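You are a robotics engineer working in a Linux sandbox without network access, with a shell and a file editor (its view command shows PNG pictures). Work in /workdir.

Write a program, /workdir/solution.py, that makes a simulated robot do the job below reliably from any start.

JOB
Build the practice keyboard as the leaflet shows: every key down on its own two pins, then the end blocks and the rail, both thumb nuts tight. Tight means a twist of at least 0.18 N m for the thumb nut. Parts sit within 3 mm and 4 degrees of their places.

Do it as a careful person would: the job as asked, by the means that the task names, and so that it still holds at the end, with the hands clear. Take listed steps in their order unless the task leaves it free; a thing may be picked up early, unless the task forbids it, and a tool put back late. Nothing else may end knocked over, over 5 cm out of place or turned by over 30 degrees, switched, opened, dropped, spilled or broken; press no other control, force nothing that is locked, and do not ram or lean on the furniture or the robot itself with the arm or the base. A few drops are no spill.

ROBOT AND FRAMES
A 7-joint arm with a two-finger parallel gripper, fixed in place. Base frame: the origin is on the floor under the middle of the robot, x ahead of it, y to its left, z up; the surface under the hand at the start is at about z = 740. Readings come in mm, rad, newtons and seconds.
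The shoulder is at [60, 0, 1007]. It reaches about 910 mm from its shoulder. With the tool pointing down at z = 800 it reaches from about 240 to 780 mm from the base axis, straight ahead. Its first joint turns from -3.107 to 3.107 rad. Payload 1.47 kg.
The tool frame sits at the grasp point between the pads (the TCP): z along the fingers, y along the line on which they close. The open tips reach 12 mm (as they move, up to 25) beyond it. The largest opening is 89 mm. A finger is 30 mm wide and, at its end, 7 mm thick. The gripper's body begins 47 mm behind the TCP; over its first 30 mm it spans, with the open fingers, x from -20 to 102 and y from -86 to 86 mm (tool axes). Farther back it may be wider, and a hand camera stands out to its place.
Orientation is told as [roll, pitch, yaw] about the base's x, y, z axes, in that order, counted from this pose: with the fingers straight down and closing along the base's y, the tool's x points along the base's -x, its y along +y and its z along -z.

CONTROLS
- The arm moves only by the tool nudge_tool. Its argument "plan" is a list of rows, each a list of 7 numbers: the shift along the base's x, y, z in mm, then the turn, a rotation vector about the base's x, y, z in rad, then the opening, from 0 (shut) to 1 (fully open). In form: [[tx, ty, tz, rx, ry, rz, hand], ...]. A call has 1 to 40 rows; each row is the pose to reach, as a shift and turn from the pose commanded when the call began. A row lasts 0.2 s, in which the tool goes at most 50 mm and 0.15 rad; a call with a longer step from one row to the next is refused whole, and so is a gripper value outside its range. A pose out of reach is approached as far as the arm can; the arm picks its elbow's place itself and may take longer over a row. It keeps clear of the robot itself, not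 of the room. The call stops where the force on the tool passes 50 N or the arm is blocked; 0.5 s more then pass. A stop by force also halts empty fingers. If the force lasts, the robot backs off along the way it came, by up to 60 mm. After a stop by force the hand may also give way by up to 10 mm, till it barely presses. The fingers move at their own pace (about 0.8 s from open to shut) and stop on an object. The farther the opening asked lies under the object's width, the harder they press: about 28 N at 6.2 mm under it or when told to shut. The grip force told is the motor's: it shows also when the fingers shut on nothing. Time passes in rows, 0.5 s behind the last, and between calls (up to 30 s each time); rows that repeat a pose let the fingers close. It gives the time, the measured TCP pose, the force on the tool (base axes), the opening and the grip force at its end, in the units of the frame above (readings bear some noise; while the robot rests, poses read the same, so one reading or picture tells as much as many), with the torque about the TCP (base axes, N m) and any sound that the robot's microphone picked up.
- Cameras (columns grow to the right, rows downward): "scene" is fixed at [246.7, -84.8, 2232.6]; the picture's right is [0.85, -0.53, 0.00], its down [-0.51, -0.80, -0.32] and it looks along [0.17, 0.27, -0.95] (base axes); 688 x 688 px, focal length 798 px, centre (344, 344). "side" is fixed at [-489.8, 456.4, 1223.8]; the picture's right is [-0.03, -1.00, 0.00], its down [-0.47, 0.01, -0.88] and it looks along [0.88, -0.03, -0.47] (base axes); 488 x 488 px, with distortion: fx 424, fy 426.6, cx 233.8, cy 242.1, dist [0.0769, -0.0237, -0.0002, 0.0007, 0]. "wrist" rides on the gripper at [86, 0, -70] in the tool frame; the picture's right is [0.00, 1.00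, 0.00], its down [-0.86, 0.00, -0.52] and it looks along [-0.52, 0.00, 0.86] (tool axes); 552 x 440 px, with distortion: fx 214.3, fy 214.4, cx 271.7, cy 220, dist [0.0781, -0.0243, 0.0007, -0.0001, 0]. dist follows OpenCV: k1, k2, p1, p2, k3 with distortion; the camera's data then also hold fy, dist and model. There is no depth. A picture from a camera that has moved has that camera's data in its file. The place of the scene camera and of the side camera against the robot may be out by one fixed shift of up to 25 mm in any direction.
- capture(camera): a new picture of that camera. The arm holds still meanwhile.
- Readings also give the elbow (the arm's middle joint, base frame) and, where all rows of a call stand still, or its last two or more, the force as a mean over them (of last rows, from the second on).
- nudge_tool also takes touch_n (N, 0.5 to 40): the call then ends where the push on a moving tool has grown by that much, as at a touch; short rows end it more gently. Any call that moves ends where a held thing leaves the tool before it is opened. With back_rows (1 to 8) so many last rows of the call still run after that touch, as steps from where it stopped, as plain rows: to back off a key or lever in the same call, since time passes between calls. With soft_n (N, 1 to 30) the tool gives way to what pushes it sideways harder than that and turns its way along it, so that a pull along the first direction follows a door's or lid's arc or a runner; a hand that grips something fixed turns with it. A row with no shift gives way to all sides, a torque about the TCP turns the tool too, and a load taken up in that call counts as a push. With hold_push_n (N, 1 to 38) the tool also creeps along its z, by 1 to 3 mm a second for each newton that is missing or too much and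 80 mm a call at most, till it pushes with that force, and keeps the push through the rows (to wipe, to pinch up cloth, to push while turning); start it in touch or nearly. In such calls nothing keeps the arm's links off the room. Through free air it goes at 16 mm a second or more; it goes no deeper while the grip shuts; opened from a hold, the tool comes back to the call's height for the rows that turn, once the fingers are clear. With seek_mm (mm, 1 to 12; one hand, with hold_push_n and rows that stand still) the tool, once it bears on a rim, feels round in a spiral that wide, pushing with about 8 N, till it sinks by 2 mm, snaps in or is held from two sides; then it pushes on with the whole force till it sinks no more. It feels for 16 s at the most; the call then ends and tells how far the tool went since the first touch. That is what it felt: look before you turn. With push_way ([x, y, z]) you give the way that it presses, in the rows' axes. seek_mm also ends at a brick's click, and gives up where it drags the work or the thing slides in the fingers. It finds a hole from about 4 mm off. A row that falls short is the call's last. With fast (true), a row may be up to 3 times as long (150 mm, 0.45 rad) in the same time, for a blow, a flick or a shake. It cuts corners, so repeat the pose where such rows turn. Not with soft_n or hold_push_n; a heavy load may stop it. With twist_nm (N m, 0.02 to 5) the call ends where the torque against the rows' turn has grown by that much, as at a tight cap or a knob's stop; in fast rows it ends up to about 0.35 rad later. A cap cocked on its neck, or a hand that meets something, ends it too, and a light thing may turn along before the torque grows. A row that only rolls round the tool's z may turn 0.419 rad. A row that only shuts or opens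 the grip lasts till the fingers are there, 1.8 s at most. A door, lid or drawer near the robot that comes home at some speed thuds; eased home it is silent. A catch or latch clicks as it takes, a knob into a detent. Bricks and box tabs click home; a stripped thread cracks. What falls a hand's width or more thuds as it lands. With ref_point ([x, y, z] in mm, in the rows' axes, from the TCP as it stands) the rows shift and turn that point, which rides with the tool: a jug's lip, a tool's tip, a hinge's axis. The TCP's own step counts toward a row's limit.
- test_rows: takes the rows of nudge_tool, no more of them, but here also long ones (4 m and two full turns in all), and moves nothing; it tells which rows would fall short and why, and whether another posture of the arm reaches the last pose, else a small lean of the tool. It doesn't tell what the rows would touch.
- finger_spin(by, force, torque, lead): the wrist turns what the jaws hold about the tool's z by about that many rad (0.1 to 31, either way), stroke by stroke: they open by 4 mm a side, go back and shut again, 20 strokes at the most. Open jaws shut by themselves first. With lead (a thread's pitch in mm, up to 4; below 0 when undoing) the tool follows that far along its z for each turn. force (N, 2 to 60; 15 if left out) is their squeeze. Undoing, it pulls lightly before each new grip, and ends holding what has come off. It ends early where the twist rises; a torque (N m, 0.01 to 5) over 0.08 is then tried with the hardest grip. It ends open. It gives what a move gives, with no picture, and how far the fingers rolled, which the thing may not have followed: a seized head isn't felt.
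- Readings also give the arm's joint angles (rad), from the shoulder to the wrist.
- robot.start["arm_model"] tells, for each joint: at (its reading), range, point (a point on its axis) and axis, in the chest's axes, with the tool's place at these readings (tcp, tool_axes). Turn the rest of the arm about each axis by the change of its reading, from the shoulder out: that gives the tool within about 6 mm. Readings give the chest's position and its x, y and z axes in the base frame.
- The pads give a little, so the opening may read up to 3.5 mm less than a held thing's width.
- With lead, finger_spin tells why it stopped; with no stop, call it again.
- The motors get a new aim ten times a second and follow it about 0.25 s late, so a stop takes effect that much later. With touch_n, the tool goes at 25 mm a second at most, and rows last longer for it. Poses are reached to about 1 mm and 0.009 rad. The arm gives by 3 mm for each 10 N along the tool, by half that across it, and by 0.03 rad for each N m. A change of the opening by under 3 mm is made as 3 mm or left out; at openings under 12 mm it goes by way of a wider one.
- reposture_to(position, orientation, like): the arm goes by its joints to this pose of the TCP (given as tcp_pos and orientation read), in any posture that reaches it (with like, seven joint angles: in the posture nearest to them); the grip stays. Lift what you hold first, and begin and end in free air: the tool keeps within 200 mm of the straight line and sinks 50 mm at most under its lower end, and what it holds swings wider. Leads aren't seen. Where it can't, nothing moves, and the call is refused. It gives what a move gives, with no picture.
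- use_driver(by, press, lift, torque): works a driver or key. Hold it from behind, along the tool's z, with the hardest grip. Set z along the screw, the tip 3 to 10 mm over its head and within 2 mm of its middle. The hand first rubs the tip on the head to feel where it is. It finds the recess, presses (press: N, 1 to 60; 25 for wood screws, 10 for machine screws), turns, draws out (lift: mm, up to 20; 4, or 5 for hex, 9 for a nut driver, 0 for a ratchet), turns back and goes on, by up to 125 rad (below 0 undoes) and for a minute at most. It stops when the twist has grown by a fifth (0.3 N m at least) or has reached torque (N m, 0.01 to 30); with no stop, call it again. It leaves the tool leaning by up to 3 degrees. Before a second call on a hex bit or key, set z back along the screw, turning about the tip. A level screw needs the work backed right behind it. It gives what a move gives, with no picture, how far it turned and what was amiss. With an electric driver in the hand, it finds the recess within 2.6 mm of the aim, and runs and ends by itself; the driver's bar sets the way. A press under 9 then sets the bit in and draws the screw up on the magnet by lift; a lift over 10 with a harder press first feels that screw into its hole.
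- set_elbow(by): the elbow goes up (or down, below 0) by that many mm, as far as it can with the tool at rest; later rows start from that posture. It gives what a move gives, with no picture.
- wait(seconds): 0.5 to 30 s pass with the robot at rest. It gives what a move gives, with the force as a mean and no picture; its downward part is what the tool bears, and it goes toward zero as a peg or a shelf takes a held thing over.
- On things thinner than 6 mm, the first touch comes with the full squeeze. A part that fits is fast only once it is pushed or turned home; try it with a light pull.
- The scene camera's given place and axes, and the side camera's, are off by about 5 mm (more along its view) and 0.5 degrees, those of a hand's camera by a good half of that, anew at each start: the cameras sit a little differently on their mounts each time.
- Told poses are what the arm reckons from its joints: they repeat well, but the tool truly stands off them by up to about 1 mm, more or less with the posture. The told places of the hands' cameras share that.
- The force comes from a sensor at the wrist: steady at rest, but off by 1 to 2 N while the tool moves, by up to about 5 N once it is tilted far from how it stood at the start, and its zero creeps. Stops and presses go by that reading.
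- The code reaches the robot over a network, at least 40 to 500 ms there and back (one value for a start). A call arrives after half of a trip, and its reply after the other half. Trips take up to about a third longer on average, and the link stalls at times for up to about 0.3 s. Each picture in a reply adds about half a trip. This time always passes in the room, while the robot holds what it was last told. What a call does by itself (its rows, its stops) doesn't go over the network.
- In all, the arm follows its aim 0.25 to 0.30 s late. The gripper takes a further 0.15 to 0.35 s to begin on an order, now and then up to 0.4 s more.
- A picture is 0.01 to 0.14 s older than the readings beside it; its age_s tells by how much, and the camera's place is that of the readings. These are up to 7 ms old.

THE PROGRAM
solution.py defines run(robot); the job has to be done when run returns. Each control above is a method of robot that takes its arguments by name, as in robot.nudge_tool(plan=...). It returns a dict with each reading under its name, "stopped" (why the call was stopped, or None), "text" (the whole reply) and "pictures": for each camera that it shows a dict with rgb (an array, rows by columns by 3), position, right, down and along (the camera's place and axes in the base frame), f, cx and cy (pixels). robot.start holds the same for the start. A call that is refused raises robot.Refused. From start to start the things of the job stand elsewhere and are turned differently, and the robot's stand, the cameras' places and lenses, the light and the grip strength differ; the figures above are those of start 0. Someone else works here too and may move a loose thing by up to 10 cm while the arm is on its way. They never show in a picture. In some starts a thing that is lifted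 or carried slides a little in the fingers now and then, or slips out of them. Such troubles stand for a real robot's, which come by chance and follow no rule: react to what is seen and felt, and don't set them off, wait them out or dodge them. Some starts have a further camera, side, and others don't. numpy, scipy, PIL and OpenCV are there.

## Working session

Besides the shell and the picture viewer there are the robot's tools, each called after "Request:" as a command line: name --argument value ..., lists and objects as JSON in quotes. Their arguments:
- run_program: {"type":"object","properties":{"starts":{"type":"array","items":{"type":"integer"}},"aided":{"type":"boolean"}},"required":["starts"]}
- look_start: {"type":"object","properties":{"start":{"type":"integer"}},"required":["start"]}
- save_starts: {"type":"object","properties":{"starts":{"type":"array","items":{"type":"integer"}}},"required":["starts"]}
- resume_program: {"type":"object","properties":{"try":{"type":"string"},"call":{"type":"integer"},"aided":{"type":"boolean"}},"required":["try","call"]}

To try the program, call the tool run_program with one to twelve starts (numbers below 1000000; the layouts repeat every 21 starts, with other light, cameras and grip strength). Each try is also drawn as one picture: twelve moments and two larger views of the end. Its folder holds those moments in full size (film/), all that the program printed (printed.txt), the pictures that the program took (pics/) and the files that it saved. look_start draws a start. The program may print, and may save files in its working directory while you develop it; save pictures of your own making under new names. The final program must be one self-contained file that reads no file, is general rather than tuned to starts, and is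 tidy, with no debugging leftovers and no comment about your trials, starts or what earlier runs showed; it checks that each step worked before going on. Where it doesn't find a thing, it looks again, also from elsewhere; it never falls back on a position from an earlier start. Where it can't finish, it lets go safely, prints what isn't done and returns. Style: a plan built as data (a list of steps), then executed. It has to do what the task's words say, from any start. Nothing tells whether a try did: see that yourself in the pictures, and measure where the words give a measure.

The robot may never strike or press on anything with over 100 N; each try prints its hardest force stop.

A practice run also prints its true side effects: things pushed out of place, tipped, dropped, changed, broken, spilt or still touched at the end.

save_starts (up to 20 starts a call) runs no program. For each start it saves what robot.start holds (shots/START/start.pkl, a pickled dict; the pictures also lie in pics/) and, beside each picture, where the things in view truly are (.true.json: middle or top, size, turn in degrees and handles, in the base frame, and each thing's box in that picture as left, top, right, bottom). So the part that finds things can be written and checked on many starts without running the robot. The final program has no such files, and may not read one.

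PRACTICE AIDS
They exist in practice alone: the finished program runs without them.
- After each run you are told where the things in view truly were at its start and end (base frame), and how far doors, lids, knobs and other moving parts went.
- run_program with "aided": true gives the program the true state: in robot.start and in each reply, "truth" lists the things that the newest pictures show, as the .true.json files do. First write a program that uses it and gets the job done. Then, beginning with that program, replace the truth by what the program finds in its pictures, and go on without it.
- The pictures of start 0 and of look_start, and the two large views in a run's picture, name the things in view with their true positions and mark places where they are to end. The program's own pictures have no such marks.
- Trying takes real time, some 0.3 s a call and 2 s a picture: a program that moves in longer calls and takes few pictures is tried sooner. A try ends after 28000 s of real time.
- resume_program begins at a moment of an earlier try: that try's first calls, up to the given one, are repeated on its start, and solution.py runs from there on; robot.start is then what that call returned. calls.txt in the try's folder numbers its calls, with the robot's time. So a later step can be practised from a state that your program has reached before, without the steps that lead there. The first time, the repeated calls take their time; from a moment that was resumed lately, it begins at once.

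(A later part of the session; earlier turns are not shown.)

```bash
cd /workdir && sed -n 481,960p src/4_build.py
```

```text
        return share

    def can_grip(self, tool, opening):
        """Whether the hand can come down to the pose without meeting the keyboard or the leaflet."""
        points = apply(tool, hand_points(round(opening), True))
        return ((points[:, 2] > self.relief[cells(points[:, :2])]).all()
                and all(self.can_take(T, opening, 8) for T in (tool, raised(tool, 35), self.over(tool))))

    def handy_grips(self, shape, T, rest=UPRIGHT):
        """The grips that bring a part that rests like this a step nearer to its seat.

        An upright part is taken as it is fitted; one that has toppled is taken so that it can be
        stood on its foot; one that stands is taken so that it can be laid down upright. The nut
        is turned by a little less, as the hand is so near the table, and tips the rest of the way.
        """
        slack = np.radians(10) * (shape is THUMB_NUT)
        if rest is UPRIGHT:
            tool, width, play, goal, most_twist = grip_on(shape), shape.width, PLAY, UPRIGHT, np.pi
            sitting = inv(tool)
        elif rest is shape.standing:
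            (tool, width), play, goal, most_twist = end_grip(shape, UPRIGHT, slack), 2 * PLAY, UPRIGHT, 2.6
            sitting = inv(end_grip(shape, UPRIGHT)[0])
        else:
            (tool, width), play, goal, most_twist = end_grip(shape, rest), PLAY, shape.standing, 2.6
            sitting = inv(end_grip(shape, rest, slack)[0])
        ways = [(abs(self.kinematics.polar(way @ tool)[3]), way) for way in shape.ways(T) if tilt_of(way @ inv(rest)) < 0.05]
        return (Grip(shape, way, way @ tool, width + play, width, sitting, goal)
                for twist, way in sorted(ways, key=lambda way: way[0])
                if twist <= most_twist and self.can_grip(way @ tool, width + play))

    def reaching_grip(self, shape, T, rest, crowding):
        """A grip just to move a part that is too far off, hemmed in, or on top of something.

        The hand takes it by an end and leans; where that is not enough it comes a little askew,
        and the jaws turn the part as they shut.
        """
        place, body = T @ inv(rest), apply(rest, shape.body(4))
        end, holds = max(body[:, 1].max() - 20, 0), []
        for y in sorted({0, end / 3, -end / 3, 2 * end / 3, end, -end}, key=abs):
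            section = body[np.abs(body[:, 1] - y) < 15]
            (left, _, bottom), (right, _, top) = section.min(0), section.max(0)
            depths = np.linspace(max(bottom + 3.5, top - 28), top - 6, 1 if place[2, 3] < self.level + 1 else 3)
            holds += [((left + right) / 2, y, z, right - left) for z in depths]
        holds.sort(key=lambda hold: round(hold[2] / 4))
        if shape is THUMB_NUT and abs(rest[2, 2]) > 0.9:
            turns, rolls, skews = np.arange(0, 2 * np.pi, np.pi / 12), [0], [0]
        else:
            turns, rolls, skews = (0, np.pi), np.radians(np.arange(-15, 16, 5)), np.radians(np.arange(-42, 43, 7))
        roll_scale = 0.14 if shape is BLACK_KEY else 0.2
        tilts = sorted(product(np.radians(np.arange(0, 61, 6)), rolls, skews),
                       key=lambda tilt: norm(np.divide(tilt, (0.9, roll_scale, 0.4))))
        best, least, patience = None, np.inf, 300
        for (lean, roll, skew), (x, y, z, width), turn in product(tilts, holds, turns):
            def placed(roll, skew):
                tool = flat(0, 0, 0, turn + skew) @ pose(turn=(0, roll, 0)) @ pose(turn=(lean, 0, 0)) @ HOLD
                tool[:2, 3] = (x, y) - apply(tool, (-5, 0, tip_depth(width) - 8))[:2]
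                tool[2, 3] = z - apply(tool, finger_tips(width))[:, 2].min()
                return tool

            tool = placed(roll, skew)
            if self.kinematics.spare_reach(raised(place @ tool, 35)) < 9:
                continue
            across, sideways, depth = apply(inv(tool), body).T
            sideways = sideways[(np.abs(across) < 22) & (depth < tip_depth(width) + 2)]
            opening = max(np.ptp(sideways), width) + PLAY
            if opening > FULL_OPENING:
                continue
            tool = place @ tool @ pose((0, (sideways.max() + sideways.min()) / 2, 0))
            tool = raised(tool, max(0, self.level + 3 - apply(tool, finger_tips(opening))[:, 2].min()))
            taken_up = crowding(tool, opening)
            if taken_up < least - 0.03 and self.can_grip(tool, opening):
                best, least = Grip(shape, T, tool, opening, width, inv(placed(0, 0)) @ rest, rest), taken_up
            patience -= best is not None
            if least < CROWDED or not patience:
                break
        if best is None:
            raise Trouble("it lies out of reach")
        return best

    def examine(self, shape, T):
        """Looks closely at a sighting; gives the part's exact pose, or None if it isn't there, and the view."""
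        self.arm.aim_jaws(FULL_OPENING)
        for _ in range(3):
            grip = next(self.handy_grips(shape, T), None)
            if grip:
                tool = self.over(grip.tool)
            else:
                aims = (self.aimed_at(T[:3, 3], twist, lean, distance) for distance in (220, 260, 310, 380)
                        for twist, lean in ((0, 0.55), (0, 0.8), (0, 1.0), (0, 1.2), (2.7, 0), (-2.7, 0), (1.6, 0), (-1.6, 0)))
                tool = next((aim for aim in aims if aim is not None), None)
                if tool is None:
                    return None, None
            self.travel(tool)
            view = self.wrist_view()
            found = self.measure_loose(view, shape, T)
            if found is None or apart(found, T) < 20 and (shape is not END_BLOCK or found[:2, 1] @ T[:2, 1] > 0):
                break
            T = found
        return found, view

    def locate(self, shape):
        """The exact pose of an upright part of this shape, and a view of it."""
        first = None
        for sighting in self.sightings(shape):
            first = sighting if first is None else first
            T, view = self.examine(shape, sighting)
            if T is not None:
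                return T, view
        self.astray = shape, self.bed if first is None else first
        raise Trouble(f"no {shape.name} is to be seen upright on the table")

    def take(self, grip):
        """Shuts the jaws on a part and lifts it."""
        shape, tool, loose = grip.shape, grip.tool, self.loose
        least, most, grip.traced = 6, grip.opening - 4, not self.astray
        self.arm.aim_jaws(grip.opening)
        if grip.traced:
            self.loose = [(shape, grip.part)] + loose
        self.travel(self.over(tool))
        if grip.traced:
            self.arm.move(raised(tool, 35), step=25)
            seen, share = refine(self.wrist_view(), shape, grip.part, ROUND_ON_TABLE if shape is THUMB_NUT else ON_TABLE)
            if share < 0.45:
                raise Trouble("it is no longer where it was seen")
            tool = levelled(seen, self.level) @ inv(grip.part) @ tool
            self.arm.move(raised(tool, 33), step=10)
            least, most = grip.width - 5.5, max(grip.width + 2.5, grip.opening - PLAY - 2)
        if not self.arm.feel_to(tool, 6):
            raise Trouble("the fingers met something on their way down")
        self.arm.jaws(0)
        if not least < self.arm.opening < most:
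            raise Trouble(f"the grip is {self.arm.opening:.0f} mm wide instead of {grip.width:.0f}")
        grip.sitting = pose((inv(tool) @ self.arm.tool)[:3, 3] * (-1, 0, -1)) @ grip.sitting
        if self.astray and not self.arm.feel_to(raised(self.arm.aim, 30), 8):
            raise Trouble("it does not come up freely")
        self.held, self.loose, self.astray = grip, loose, None
        self.arm.move(raised(self.arm.aim, 10), step=5)
        self.arm.move(raised(tool, 42), self.over(tool), step=25)
        self.held_view()

    def held_view(self):
        """A wrist view, and whether the held part could be measured in it."""
        view = self.wrist_view()
        if self.arm.opening < 6:
            raise Trouble("it has slipped out of the fingers")
        measured = self.held.traced and self.measure_held(view)
        view.solids.append((view.tool @ self.held.sitting, grown(self.held.shape.boxes, 3)))
        return view, measured

    def note_free(self, view, near=None):
        """Notes which spots of the table the view shows bare and which taken up."""
        spots = self.table if near is None else self.table[norm(self.table - near[:2, 3], axis=1) < 170]
        points = np.c_[spots, np.full(len(spots), self.level)]
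        shown = view.shows(points)
        self.free[cells(spots[shown])] = view.chance_at("green", points[shown]) > 0.5

    def setting_down(self, T):
        """The tool's pose for letting go of the held part at T, with the fingers clear of the table."""
        tool = T @ inv(self.held.sitting)
        tips = apply(tool, np.vstack([finger_tips(self.held.width), finger_tips(self.held.width + PLAY)]))
        return raised(tool, max(0, self.level + 2.5 - tips[:, 2].min()))

    def room(self, places):
        """How much bare table there is round the held part at each of the places (x, y, yaw)."""
        half_width, half_length, _ = np.abs(apply(self.held.rest, self.held.shape.body())).max(0)
        free = self.free.copy()
        free[cells(apply(self.bed, box_points((-135, 135, -108, 108, 0, 0), 2))[:, :2])] = False
        room = cv2.distanceTransform(cv2.medianBlur(free.astype(np.uint8), 3), cv2.DIST_L2, 5) * GRID - half_width
        along = np.c_[-np.sin(places[:, 2]), np.cos(places[:, 2])]
        return np.min([room[cells(places[:, :2] + y * along)] for y in np.linspace(-1, 1, 13) * half_length], axis=0)

    def free_place(self):
        """A bare place (x, y, yaw) for the held part, if possible one from which it can be taken handily."""
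        shape, rest = self.held.shape, self.held.rest
        wanted, farthest = (90, 590) if rest is shape.standing else (30, 680)
        radii = norm(self.table - self.kinematics.shoulder[:2], axis=1)
        middles = self.table[(radii > 330) & (radii < farthest) & self.free[cells(self.table)]
                             & (self.table % (2 * GRID) == 0).all(1)]
        places = np.vstack([np.c_[middles, np.full(len(middles), yaw)] for yaw in np.arange(0, 2 * np.pi, np.pi / 18)])
        room = self.room(places)
        places, room = places[room > 12], room[room > 12]
        bearing = np.arctan2(*(places[:, :2] - self.kinematics.shoulder[:2]).T[::-1])
        hand = rest @ inv(self.held.sitting) @ DOWN
        twist = np.abs(wrap(np.pi + bearing - places[:, 2] - yaw_of(hand)))
        easiest = 0.7 if hand[2, 0] < -0.4 else 0           # leaning straight outwards would stretch the wrist
        order = np.argsort(750 * np.maximum(1 - room / wanted, 0) + 70 * np.abs(twist - easiest)
                           + 0.6 * norm(places[:, :2] - self.arm.tool[:2, 3], axis=1))
        for handy, (x, y, yaw) in product((True, False), places[np.r_[order[:1500:3], order[1500:40000:47]]]):
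            T = flat(x, y, self.level, yaw) @ rest
            if (self.can_grip(self.setting_down(T), self.held.width + PLAY)
                    and (not handy or next(self.handy_grips(shape, T, rest), None))):
                return x, y, yaw
        raise Trouble("there is no free place to put it down")

    def put_down(self):
        """Puts the held part down on a bare place of the table; gives its pose there."""
        shape = self.held.shape
        scene = self.scene_view()
        scene.solids.append((self.arm.tool @ self.held.sitting, grown(shape.boxes, 12)))
        self.note_free(scene)
        for _ in range(8):
            x, y, yaw = self.free_place()
            spot = flat(x, y, self.level, yaw) @ self.held.rest
            self.travel(self.over(self.setting_down(spot)))
            view, _ = self.held_view()
            view.solids.append((view.tool @ self.held.sitting, grown(shape.boxes, 10)))
            self.note_free(view, spot)
            tool = self.setting_down(spot)
            if self.room(np.array([(x, y, yaw)]))[0] < 10 or not self.can_grip(tool, self.held.width + PLAY):
                continue
            self.arm.move(self.over(tool), step=25)
            if self.arm.feel_to(raised(tool, 25), 4):
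                self.arm.feel_to(raised(tool, -6), 4, 1.5)
            down = (self.arm.tool - tool)[2, 3] < 11
            if down:
                self.arm.jaws(self.arm.opening + PLAY)
                self.held, self.astray = None, (shape, spot)
            self.arm.move(raised(self.arm.aim, 25), self.over(tool), step=15)
            if down:
                return spot
            self.free[cells(apply(spot, shape.body(2))[:, :2])] = False
        raise Trouble("it can't be put down")

    def best_grip(self, shape, T, rest, view):
        """A handy grip on a part on the table if there is one with room for the fingers, else a reaching one."""
        view.solids.append((T, grown(shape.boxes, 3)))
        crowding = self.crowding(view, T)
        for grip in self.handy_grips(shape, T, rest):
            if crowding(grip.tool, grip.opening) < CROWDED:
                return grip, True
        return self.reaching_grip(shape, T, rest, crowding), False

    def pick(self, shape):
        """Takes a part of this shape in the grip that it is fitted with."""
        for _ in range(3):
            self.map_relief(False)
            T, view = self.locate(shape)
            grip, handy = self.best_grip(shape, T, UPRIGHT, view)
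            self.take(grip)
            if handy:
                return
            self.loose.insert(0, (shape, self.put_down()))
            self.astray = None
        raise Trouble("it can't be taken in the grip that it is fitted with")

    def retrieve(self, step):
        """Sets the part that has gone astray upright on the table; or tells that it is on its pins after all."""
        shape = step.shape
        if step.doubts < 3 and self.on_bed(self.astray[1]):
            self.arm.aim_jaws(FULL_OPENING)
            self.travel(self.over(self.bed @ step.seat @ grip_on(shape)))
            if self.seen_in_place(step):
                self.astray = shape, self.bed @ step.seat
                return True
        for _ in range(7):
            T, view = self.find_astray()
            proud = np.clip((T - self.bed @ step.seat)[2, 3], 0, step.engaged - step.seat[2, 3] + 1.5)
            if step.doubts < 3 and min(shape.distance(way, raised(self.bed @ step.seat, proud)) for way in shape.ways(T)) < 4:
                return True
            self.map_relief(True)
            rest, T, on_table = shape.nearest_rest(T, self.level)
            if shape.distance(T, on_table) > ASKEW:
                grip = self.reaching_grip(shape, T, rest, lambda tool, opening: 0)
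            elif rest is UPRIGHT:
                self.loose.insert(0, (shape, on_table))
                self.astray = None
                return False
            else:
                grip, _ = self.best_grip(shape, on_table, rest, view)
            self.take(grip)
            T = self.put_down()
            if grip.rest is shape.standing:
                for grip in islice(self.handy_grips(shape, T, grip.rest), 1):
                    self.take(grip)
                    self.put_down()
        raise Trouble("it can't be set upright")

    # ------------------------------------------------------------------ fitting

    def tool_for(self, step, height):
        """The tool's pose that has the held part over its seat with its underside at this height."""
        return self.bed @ raised(step.seat, height - step.seat[2, 3]) @ inv(self.held.sitting)

    def held_height(self):
        """How high over the bed the held part's underside is, at the higher of its holes."""
        holes = [(0, y, 0) for y in self.held.shape.holes]
        return apply(inv(self.bed) @ self.arm.tool @ self.held.sitting, holes)[:, 2].max()

    def hover(self, step, height):
        """Holds the part over its seat, and measures the part and the bed in one picture."""
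        for _ in range(6):
            target = self.tool_for(step, height)
            if apart(target, self.arm.aim) > 8:
                self.travel(self.tool_for(step, STUD_TOP + 14))
                target = self.arm.aim
            elif not self.arm.feel_to(target, 6):
                raise Trouble("something is in its way over the key bed")
            view, measured = self.held_view()
            if not measured:
                raise Trouble("it is not to be seen between the fingers")
            if not self.measure_bed(view):
                self.find_bed()
            elif self.held_height() < height + 8 and apart(self.tool_for(step, height), target) < 8:
                return
        raise Trouble("the key bed does not stay where it is")

    def lower(self, step):
        """Lowers the held part on its pins as far as the fingers can go; where it meets a pin, it tries beside."""
        shape = step.shape
        step.seat = min((way for way in shape.ways(step.seat) if tilt_of(way) < 0.1),
                        key=lambda seat: abs(self.kinematics.polar(self.bed @ seat @ HOLD)[3]))
        hover = step.pin_top + 4
        holes = np.array([(0, y, 0) for y in shape.holes])
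        for k in range(12):
            self.hover(step, hover)
            sitting = self.held.sitting
            if tilt_of(grip_on(shape) @ sitting) > 0.1:
                raise Trouble("it has turned in the fingers")
            radius = 0.6 * np.sqrt(k)
            aside = flat(radius * np.sin(2.4 * k), radius * np.cos(2.4 * k), 0, 0.002 * radius * (k % 3 - 1))
            target = self.tool_for(step, hover) @ sitting @ aside @ inv(sitting)
            self.arm.settle(target, apply(sitting, holes), (0.4, 0.5)[:len(holes)])
            tips = apply(inv(sitting), finger_tips(self.arm.opening))[:, 2].min()
            lowest = max(step.seat[2, 3] + 1, step.under_fingers + 1.5 - tips)
            enough = max(step.engaged, lowest + 2.5)
            unhindered = self.arm.feel_to(raised(self.arm.aim, lowest - self.held_height()), 4.5, 1.2)
            threadless = shape is THUMB_NUT and unhindered
            if self.held_height() < enough and not threadless:
                self.held_view()
                if self.held_height() < enough + 1:
                    return
            self.arm.move(raised(self.arm.aim, hover - apply(inv(self.bed) @ self.arm.tool, sitting[:3, 3])[2]), step=4)
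            if threadless:
                raise Trouble("it does not meet the thread")
        raise Trouble("it does not go on to its pins")

    def tighten(self):
        """Spins the nut between the jaws down till it has twice stood up to the full twist."""
        firm = 0
        for _ in range(10):
            self.arm.note(self.robot.finger_spin(by=31, torque=NUT_TORQUE, lead=NUT_PITCH))
            firm = firm + 1 if "torque asked for" in (self.arm.reply["stopped"] or "") else 0
            if firm == 2:
                return
        raise Trouble("it does not get tight")

    def let_go(self):
        self.arm.jaws(self.arm.opening + 6)
        self.arm.move(raised(self.arm.aim, 20), step=10)
        self.arm.aim_jaws(FULL_OPENING)
        self.arm.rise_to(self.skyline + HEADROOM)

    def touch(self, surface, forces=(5,)):
        """Presses on a level surface with the shut fingers, harder while it stands proud; gives by how much it does."""
        tool = surface @ pose((0, 0, tip_depth(0))) @ HOLD
        self.arm.aim_jaws(0)
        self.travel(self.over(tool))
        self.arm.move(raised(tool, 30), step=12)
        for force in forces:
            self.arm.feel_to(raised(tool, -7), force, 3)
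            proud = (self.arm.tool - tool)[2, 3]
            if proud < 1.5:
                break
        self.arm.move(raised(tool, 30), self.over(tool), step=20)
        return proud

    def press_home(self, step):
        """Presses the part down; gives how high it then stands over its seat."""
        return self.touch(self.bed @ step.seat @ pose((0, 0, max(box[5] for box in step.shape.boxes))), (5, 15))

    def seen_in_place(self, step):
        view = self.wrist_view()
        view.solids.append((self.bed @ step.seat, grown(step.shape.boxes, 1)))
        if not self.measure_bed(view):
            return False
        view.solids.pop()
        seat = self.bed @ step.seat
        T, share = refine(view, step.shape, seat, IN_SEAT)
        holes = [(0, y, 0) for y in step.shape.holes]
        return share > 0.5 and norm((apply(T, holes) - apply(seat, holes))[:, :2], axis=1).max() < 2.5

    def fit(self, step):
        self.lower(step)
        self.held, self.astray = None, (step.shape, self.bed @ step.seat)
        if step.shape is THUMB_NUT:
            self.tighten()
        self.let_go()
        if not self.seen_in_place(step):
            raise Trouble("it is not seen in its seat")

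    def resume_tightening(self, step):
        """Takes up a nut again that is on its stud."""
        tool = self.bed @ step.seat @ grip_on(THUMB_NUT)
        tool[2, 3] += max((self.astray[1] - self.bed @ step.seat)[2, 3], 0)
        self.arm.aim_jaws(THUMB_NUT.width + PLAY)
        self.travel(self.over(tool))
        if not self.arm.feel_to(tool, 6):
            raise Trouble("the fingers met something on their way down")
        self.tighten()
        self.let_go()

    def recover(self):
        """After a trouble: frees the hand and takes it up out of the way."""
        if self.held:
            self.arm.jaws(0)
            if self.arm.opening > 6:
                self.arm.rise_to(self.skyline + HEADROOM, 10)
                self.put_down()
                return
            shape, T = self.held.shape, self.arm.tool @ self.held.sitting
            self.held, self.astray = None, (shape, levelled(T, self.level))
        self.arm.jaws(min(self.arm.opening + PLAY, FULL_OPENING))
        self.arm.rise_to(self.skyline + HEADROOM, 15)

    def carry_out(self, step):
        """Fits a part, or goes on with the one that has gone astray, and checks by touch that it is down."""
        if not (self.astray and self.retrieve(step)):
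            self.pick(step.shape)
            self.fit(step)
        elif step.shape is THUMB_NUT:
            self.resume_tightening(step)
        if abs(self.press_home(step)) > 2.6:
            step.doubts += 1
            raise Trouble("it is not felt down in its seat")
        self.astray = None
        self.done.append(step)

    def persist(self, name, job):
        """Does the job, with new tries after troubles; tells whether it is done."""
        for attempt in range(12):
            try:
                if attempt:
                    self.recover()
                job()
                return True
            except (Trouble, self.robot.Refused) as trouble:
                print(f"{name}: {trouble}")
        return False

    def withdraw(self):
        """Puts down what may still be in the hand, and leaves the hand open and high over the work."""
        if self.persist("withdrawal", self.recover):
            self.arm.aim_jaws(FULL_OPENING)
            high = self.kinematics.polar(self.arm.aim)
            high[2] = max(high[2], self.skyline + 130)
            if self.can_take(self.kinematics.within_reach(*high)):
                self.arm.follow(self.arm.rows(self.arm.aim, self.kinematics.within_reach(*high)))


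def key_step(name, shape, x, under_fingers):
    rear_hole = shape.half_length - 12
    return Step(name, shape, flat(x, REAR_PIN_Y - rear_hole, FELT_TOP), REAR_PIN_TOP, FRONT_PIN_TOP - 4.5, under_fingers)


def make_plan():
    """The leaflet's steps, in its order."""
    keys_top, black_top, blocks_top = FELT_TOP + 20, FELT_TOP + 31.2, BOARD_TOP + 31
    white = zip(WHITE_KEYS.values(), WHITE_X)
    black = zip(("C", "D", "F", "G", "A"), BLACK_X)
    sides = (("left", -STUD_X), ("right", STUD_X))
    return [
        *(key_step(f"key {key.name}", key, x, keys_top if key.name in ("F", "high C") else FELT_TOP) for key, x in white),
        *(key_step(f"key {name} sharp", BLACK_KEY, x, keys_top) for name, x in black),
        *(Step(f"{side} end block", END_BLOCK, flat(x, -0.3, BOARD_TOP), STUD_TOP, DOWEL_TOP - 6, keys_top)
          for side, x in sides),
        Step("rail", RAIL, flat(0, STUD_Y, blocks_top, np.pi / 2), STUD_TOP, STUD_TOP - 16, black_top),
        *(Step(f"{side} thumb nut", THUMB_NUT, flat(x, STUD_Y, blocks_top + 12), STUD_TOP, THREAD_TOP + 2.5, blocks_top + 12)
          for side, x in sides),
    ]


def run(robot):
    plan, builder = make_plan(), Builder(robot)
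    if builder.persist("survey", builder.survey):
        for step in plan:
            if not builder.persist(step.name, lambda: builder.carry_out(step)):
                break
    builder.withdraw()
    left = [step.name for step in plan if step not in builder.done]
    print("Not done: " + ", ".join(left) if left else "The keyboard is built.")
```

```bash
cd /workdir && cat src/1_geo.py
```

```text
"""Builds the practice keyboard: white keys, black keys, end blocks, rail, thumb nuts.

The scene camera tells roughly where the parts lie. The wrist camera, calibrated on the
key bed, measures each part before the grip, in the grip, over its pins and in its seat.
Lengths are in mm, angles in rad, poses are 4 x 4 matrices.
"""
from dataclasses import dataclass, field
from functools import cache, cached_property
from itertools import chain, islice, product

import cv2
import numpy as np
from numpy.linalg import inv, norm
from scipy.optimize import least_squares
from scipy.spatial import Delaunay
from scipy.spatial.transform import Rotation


class Trouble(Exception):
    """A step did not work out."""


# ---------------------------------------------------------------------------- poses

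def pose(shift=(0, 0, 0), turn=(0, 0, 0)):
    """The pose with this place and this rotation vector."""
    T = np.eye(4)
    T[:3, :3] = cv2.Rodrigues(np.array(turn, float))[0]
    T[:3, 3] = shift
    return T


def flat(x, y, z, yaw=0.0):
    return pose((x, y, z), (0, 0, yaw))


def nudged(v):
    """A small pose from three shifts in mm and three turns in hundredths of a rad."""
    return pose(v[:3], np.asarray(v[3:6]) / 100)


def raised(T, dz):
    return pose((0, 0, dz)) @ T


def apply(T, points):
    return np.asarray(points, float) @ T[:3, :3].T + T[:3, 3]


def turn_of(R):
    return Rotation.from_matrix(R[:3, :3]).as_rotvec()


def yaw_of(T):
    return np.arctan2(T[1, 0] - T[0, 1], T[0, 0] + T[1, 1])


def tilt_of(T):
    return np.arccos(np.clip(T[2, 2], -1, 1))


def levelled(T, z):
    return flat(*T[:2, 3], z, yaw_of(T))


def wrap(angle):
    return (angle + np.pi) % (2 * np.pi) - np.pi


def apart(A, B):
    return norm(A[:2, 3] - B[:2, 3])


def between(A, B, share):
    T = pose(turn=share * turn_of(B @ inv(A))) @ A
    T[:3, 3] = A[:3, 3] + share * (B[:3, 3] - A[:3, 3])
    return T


def lattice(*axes):
    return np.array(list(product(*axes)), float)


def grown(boxes, margin):
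    return [np.add(box, (-margin, margin) * 3) for box in boxes]


def inside(points, boxes):
    return np.any([((points > box[0::2]) & (points < box[1::2])).all(1) for box in boxes] + [points[:, 0] > np.inf], axis=0)


def box_points(box, step):
    """Points throughout a box (x0, x1, y0, y1, z0, z1), its corners included."""
    return lattice(*(np.linspace(a, b, int((b - a) / step) + 2) for a, b in np.reshape(box, (3, 2))))


# ---------------------------------------------------------------------------- the kit
# A part's frame lies on its underside, with y along it towards the keyboard's rear.

UPRIGHT = np.eye(4)


@dataclass(eq=False)
class Shape:
    name: str
    stuff: str                  # its colour where no face tells another
    boxes: list                 # its solid, as boxes (x0, x1, y0, y1, z0, z1)
    faces: list                 # (colour, corners counter-clockwise from above, sides that show poorly...)
    probes: list = None         # (colour, points): what tells it from other things
    anchor: tuple = None        # (colour, y): a spot on its axis that a search starts from
    least_match: float = 0.0    # below this match of its probes it is something else
    height: float = 0.0         # of its main top face
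    width: float = 0.0          # between the jaws
    grip_y: float = 0.0         # where along it the jaws take it
    grip_z: float = 0.0         # how high over its underside the finger tips end
    holes: tuple = ()           # where along it the pins go in; the first goes in first
    bore: float = 2.05          # the radius of these holes
    dot: tuple = None           # (x, hue in degrees) of a white key's dot
    foot: int = -1              # the end that it can stand on: -1 for the front, 1 for the rear
    other_faces: dict = None    # of a part of one colour: what faces up in its other lying poses
    rim: np.ndarray = field(init=False)
    rim_along: np.ndarray = field(init=False)
    rim_colour: np.ndarray = field(init=False)

    def __post_init__(self):
        rim, along, colours = [], [], []
        for colour, corners, *faint in self.faces:
            corners = np.array(corners, float)
            for side, (a, b) in enumerate(zip(corners, np.roll(corners, -1, 0))):
                length = norm(b - a)
                count = 0 if side in faint else int(np.clip(length / 3, 10, 36)) if length > 5 else 1
                margin = min(1.5 / length, 0.5)
                for share in np.linspace(margin, 1 - margin, count):
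                    rim.append(a + share * (b - a))
                    along.append((b - a) / length)
                    colours.append(colour)
        self.rim, self.rim_along, self.rim_colour = np.array(rim), np.array(along), np.array(colours)

    @property
    def half_length(self):
        return max(box[3] for box in self.boxes)

    def body(self, step=20):
        return np.vstack([box_points(box, step) for box in self.boxes])

    @cached_property
    def skin(self):
        """Points spread evenly over its outside, in no order, with their normals and colours."""
        points, normals = [], []
        for (index, box), axis, side in product(enumerate(self.boxes), range(3), (0, 1)):
            normal = np.eye(3)[axis] * (2 * side - 1)
            face = lattice(*([(a, b)[side]] if i == axis else np.arange(a + (b - a) % 1.5 / 2, b, 1.5)
                             for i, (a, b) in enumerate(np.reshape(box, (3, 2)))))
            points.append(face[~inside(face + 0.2 * normal, self.boxes) & ~inside(face - 0.2 * normal, self.boxes[:index])])
            normals.append(np.tile(normal, (len(points[-1]), 1)))
        order = np.random.default_rng(0).permutation(sum(map(len, points)))
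        points, normals = np.vstack(points)[order], np.vstack(normals)[order]
        colours = np.full(len(points), self.stuff, object)
        for colour, corners, *_ in self.faces:
            corners = np.array(corners)
            within = Delaunay(corners[:, :2]).find_simplex(points[:, :2], tol=0.001) >= 0
            colours[within & (points[:, 2] > corners[:, 2].min() - 1)] = colour
        for y in self.holes:
            colours[(np.hypot(points[:, 0], points[:, 1] - y) < self.bore) & (points[:, 2] == 0)] = "hole"
        return points, normals, colours

    def distance(self, A, B):
        """How far its points are apart, at the most, between two poses."""
        return norm(apply(A, self.body()) - apply(B, self.body()), axis=1).max()

    def resting(self, turn):
        """Its pose, turned by this rotation vector, as it comes to rest on a table at the origin."""
        middle = pose((0, 0, -self.height / 2))
        T = max((pose(turn=(pitch, 0, 0)) @ pose(turn=turn) @ middle for pitch in np.linspace(-0.08, 0.08, 65)),
                key=lambda T: apply(T, self.body())[:, 2].min())
        return raised(T, -apply(T, self.body())[:, 2].min())

    @cached_property
    def lying(self):
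        """Its resting poses: upright, on one side, upside down, on the other side."""
        return [UPRIGHT] + [self.resting((0, k * np.pi / 2, 0)) for k in (1, 2, 3)]

    @cached_property
    def standing(self):
        return self.resting((-self.foot * np.pi / 2, 0, 0))

    def nearest_rest(self, T, level):
        """The resting pose that T is most like, T told in the way that goes with it, and T set down on the table."""
        rests = [UPRIGHT, self.standing, *self.lying[1:]]
        _, rest, T = min(((tilt_of(way @ inv(rest)) + 0.04 * rank, rest, way) for rank, rest in enumerate(rests)
                          for way in self.ways(T)), key=lambda option: option[0])
        down, middle = levelled(T @ inv(rest), level) @ rest, (0, 0, self.height / 2)
        down[:2, 3] += (apply(T, middle) - apply(down, middle))[:2]
        return rest, T, down

    def ways(self, T):
        """The poses in which it looks and fits just as it does at T."""
        if self is THUMB_NUT:
            return [T @ flat(0, 0, 0, turn) for turn in np.arange(0, 2 * np.pi, np.pi / 12)]
        if self is RAIL:
            return [T @ flat(0, 0, 0, turn) @ face for turn in (0, np.pi) for face in self.lying[::2]]
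        return [T]


def oblong(x0, x1, y0, y1, z):
    return [(x0, y0, z), (x1, y0, z), (x1, y1, z), (x0, y1, z)]


def disc(x, y, z, radius, count=12):
    angles = np.arange(count) * 2 * np.pi / count
    radius = radius / np.cos(np.pi / count)
    return [(x + radius * np.cos(a), y + radius * np.sin(a), z) for a in angles]


def drum(radius, z0, z1, count):
    """Boxes that make up an upright cylinder."""
    angles = (np.arange(count) + 0.5) * np.pi / 2 / count
    return [(-x, x, -y, y, z0, z1) for x, y in zip(radius * np.cos(angles), radius * np.sin(angles))]


def key_probes(half, beside, rear, front, colour, top):
    """Probes for a key's red felt, bare end and playing face; beside is sure to be off the key."""
    across = (3.2 - half, half - 3.2)
    return [("red", lattice(across, (rear - 45, rear - 36, rear - 28), [20])),
            ("wood", lattice(across, (rear - 19, rear - 5), [20])),
            (colour, lattice((-2.5, 2.5), np.linspace(front, rear - 56, 8), [top])),
            ("not red", lattice((-beside, beside), (rear - 42, rear - 30), [20]))]


def white_key(name, half, head, hue, grip_z):
    """half: half the tail's width; head: the middle of the head, from the tail's axis."""
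    left, right, top = head - 11.25, head + 11.25, 20.0
    outline = [(left, -95), (right, -95), (right, -44.7), (half, -44.7), (half, 46.3),
               (-half, 46.3), (-half, -44.7), (left, -44.7)]
    outline = [(x, y, top) for i, (x, y) in enumerate(outline)
               if norm(np.subtract((x, y), outline[i - 1])) > 0.1]
    return Shape(
        name, "wood", [(-half, half, -44.7, 95, 0, top), (left, right, -95, -44.7, 0, top)],
        [("ivory", outline), ("red", oblong(-half, half, 46.3, 71.4, top)),
         ("wood", oblong(-half, half, 71.4, 95, top)), ("hole", disc(0, 83.1, top, 2.05)),
         ("dot", disc(head, -73.3, top, 8.5, 20))],
        key_probes(half, half + 4, 95, -58, "ivory", top)
        + [("ivory", lattice((left + 3, right - 3), (-91, -58, -49), [top]))],
        ("red", 59), 0.75, top, 2 * half, 0.0, grip_z, (83.1, -70), dot=(head, hue))


def bar_probes(half, length, top):
    along = np.linspace(8 - length, length - 8, 12)
    return [("mahogany", lattice((4 - half, 0, half - 4), along, [top])),
            ("mahogany", lattice((4 - half, half - 4), (6 - length, length - 5), [top])),
            ("not mahogany", lattice((-half - 5, half + 5), along, [top])),
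            ("green", lattice((-half - 14, half + 14), along, [top])),
            ("green", lattice((-6, 6), (-length - 14, length + 14), [top]))]


WHITE_KEYS = {key.name: key for key in (
    white_key("C", 6.4, 4.85, 0, 9), white_key("D", 6.3, 0.0, -47, 9), white_key("E", 6.4, -4.85, -83, 9),
    white_key("F", 6.05, 5.2, -135, 13), white_key("G", 6.05, 1.7, 106, 9), white_key("A", 6.05, -1.7, 62, 9),
    white_key("B", 6.05, -5.2, 30, 9), white_key("high C", 11.25, 0.0, 0, 13))}
WHITE_KEY = Shape("white key", "wood", WHITE_KEYS["D"].boxes, [], key_probes(6.3, 16, 95, -58, "ivory", 20),
                  ("red", 59), 0.75, 20)
BLACK_KEY = Shape(
    "black key", "wood", [(-6.05, 6.05, -68.5, 68.5, 0, 20), (-5, 5, -64, 18.4, 20, 31.2)],
    [("red", oblong(-6.05, 6.05, 20, 44.8, 20), 0), ("wood", oblong(-6.05, 6.05, 44.8, 68.5, 20)),
     ("hole", disc(0, 56.4, 20, 2.05)), ("black", oblong(-5, 5, -64, 19, 20), 0, 1, 3),
     ("black", oblong(-4.65, 4.65, -64, 18.4, 31.2), 1, 3)],
    key_probes(6.05, 10, 68.5, -58, "black", 28), ("red", 32), 0.75, 20, 12.1, -10.0, 16, (56.4, -50))
BLOCK_PROFILE = [(-95, 0), (95, 0), (95, 31), (-80, 31), (-95, 22.5)]
END_BLOCK = Shape(
    "end block", "mahogany",
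    [(-14.8, 14.8, -80, 95, 0, 31), (-14.8, 14.8, -86, -80, 0, 27.6), (-14.8, 14.8, -95, -86, 0, 22.5)],
    [("mahogany", [(-14.8, -95, 22.5), (14.8, -95, 22.5), (14.8, -80, 31), (14.8, 95, 31),
                   (-14.8, 95, 31), (-14.8, -80, 31)]), ("hole", disc(0, 58.1, 31, 3.6, 18))],
    bar_probes(14.8, 95, 28), ("mahogany", 0), 0.86, 31, 29.6, -10.0, 22, (58.1, -55), 3.4, foot=1,
    other_faces={1: [("mahogany", [(-14.8, y, z) for y, z in BLOCK_PROFILE[::-1]])],
                 2: [("mahogany", oblong(-14.8, 14.8, -95, 95, 0)[::-1]),
                     ("hole", disc(0, 58.1, 0, 3.6)[::-1]), ("hole", disc(0, -55, 0, 3.4)[::-1])],
                 3: [("mahogany", [(14.8, y, z) for y, z in BLOCK_PROFILE])]})
RAIL = Shape(
    "rail", "mahogany", [(-11, 11, -125, 125, 0, 12)],
    [("mahogany", oblong(-11, 11, -125, 125, 12)),
     ("hole", disc(0, 110.3, 12, 3.6, 18)), ("hole", disc(0, -110.3, 12, 3.6))],
    bar_probes(11, 125, 12), ("mahogany", 0), 0.86, 12, 22, 20.0, 4, (110.3, -110.3), 3.6)
THUMB_NUT = Shape(
    "thumb nut", "brass", drum(12.5, 4.4, 14.4, 5) + drum(6.6, 0, 4.4, 3),
    [("brass", disc(0, 0, 14.4, 12.2, 36)), ("hole", disc(0, 0, 14.4, 3.1))],
    [("brass", np.array(disc(0, 0, 14.4, 8))), ("not brass", np.array(disc(0, 0, 14.4, 16))),
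     ("green", np.array(disc(0, 0, 14.4, 22)))], ("brass", 0), 0.86, 14.4, 24.4, 0.0, 4, (0,), 3.1,
    other_faces={2: [("brass", disc(0, 0, 4.4, 12.2, 36)[::-1]), ("hole", disc(0, 0, 0, 3.1)[::-1])]})

BOARD_TOP, FELT_TOP, STUD_TOP = 14.6, 22.0, 72.0
REAR_PIN_Y, REAR_PIN_TOP, FRONT_PIN_TOP, DOWEL_TOP = 83.2, 48.0, 35.5, 32.0
STUD_X, STUD_Y = 110.3, 57.9
WHITE_X = (-87.1, -58.75, -30.4, -16.95, 10.07, 36.93, 63.9, 82.25)
BLACK_X = (-72.85, -44.65, -3.36, 23.5, 50.36)
PINS = np.vstack([lattice(WHITE_X + BLACK_X, [REAR_PIN_Y], [REAR_PIN_TOP]),
                  lattice([x + key.dot[0] for x, key in zip(WHITE_X, WHITE_KEYS.values())], [-70], [FRONT_PIN_TOP]),
                  lattice(BLACK_X, [-23], [FRONT_PIN_TOP]),
                  lattice((-STUD_X, STUD_X), [STUD_Y], [STUD_TOP]), lattice((-STUD_X, STUD_X), [-55], [DOWEL_TOP])])
KEY_BED = Shape(
    "key bed", "wood",
    [(-129.8, 129.8, -102.75, 102.75, 0, BOARD_TOP),
     (-93.9, 93.9, -82.7, -10.3, BOARD_TOP, FELT_TOP), (-93.9, 93.9, 70.6, 94.9, BOARD_TOP, FELT_TOP)],
    [("wood", oblong(-129.8, 129.8, -102.75, 102.75, BOARD_TOP)),
     ("green", oblong(-93.9, 93.9, -82.7, -10.3, FELT_TOP)), ("green", oblong(-93.9, 93.9, 70.6, 94.9, FELT_TOP))],
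    [("wood", lattice(np.linspace(-120, 120, 7), (2, 30, 58), [18])),
     ("wood", lattice((-122, -102, 102, 122), np.linspace(-94, 94, 5), [18])),
     ("green", lattice(np.linspace(-85, 85, 5), (-76, -46, -17, 82), [18])),
     ("green", np.vstack([lattice((-140, 140), np.linspace(-90, 90, 5), [18]),
                          lattice(np.linspace(-110, 110, 5), (-113, 113), [18])]))],
    ("wood", 30), 0.82, 18)


def assembled(parts):
    """The shape of the key bed with these parts, as (shape, seat), on it."""
    boxes, faces = list(KEY_BED.boxes), list(KEY_BED.faces)
    for shape, seat in parts:
        for box in shape.boxes:
            corners = apply(seat, box_points(box, np.inf))
            boxes.append(np.c_[corners.min(0), corners.max(0)].ravel())
        faces += [(colour, apply(seat, corners), *faint) for colour, corners, *faint in shape.faces if colour != "hole"]
    return Shape("keyboard", "wood", boxes, faces)


# The leaflet stands on the table and leans back; its frame lies in the middle of its lower edge.
LEAFLET_HALF, LEAFLET_RUN, LEAFLET_RISE = 212.0, 152.0, 260.0
```

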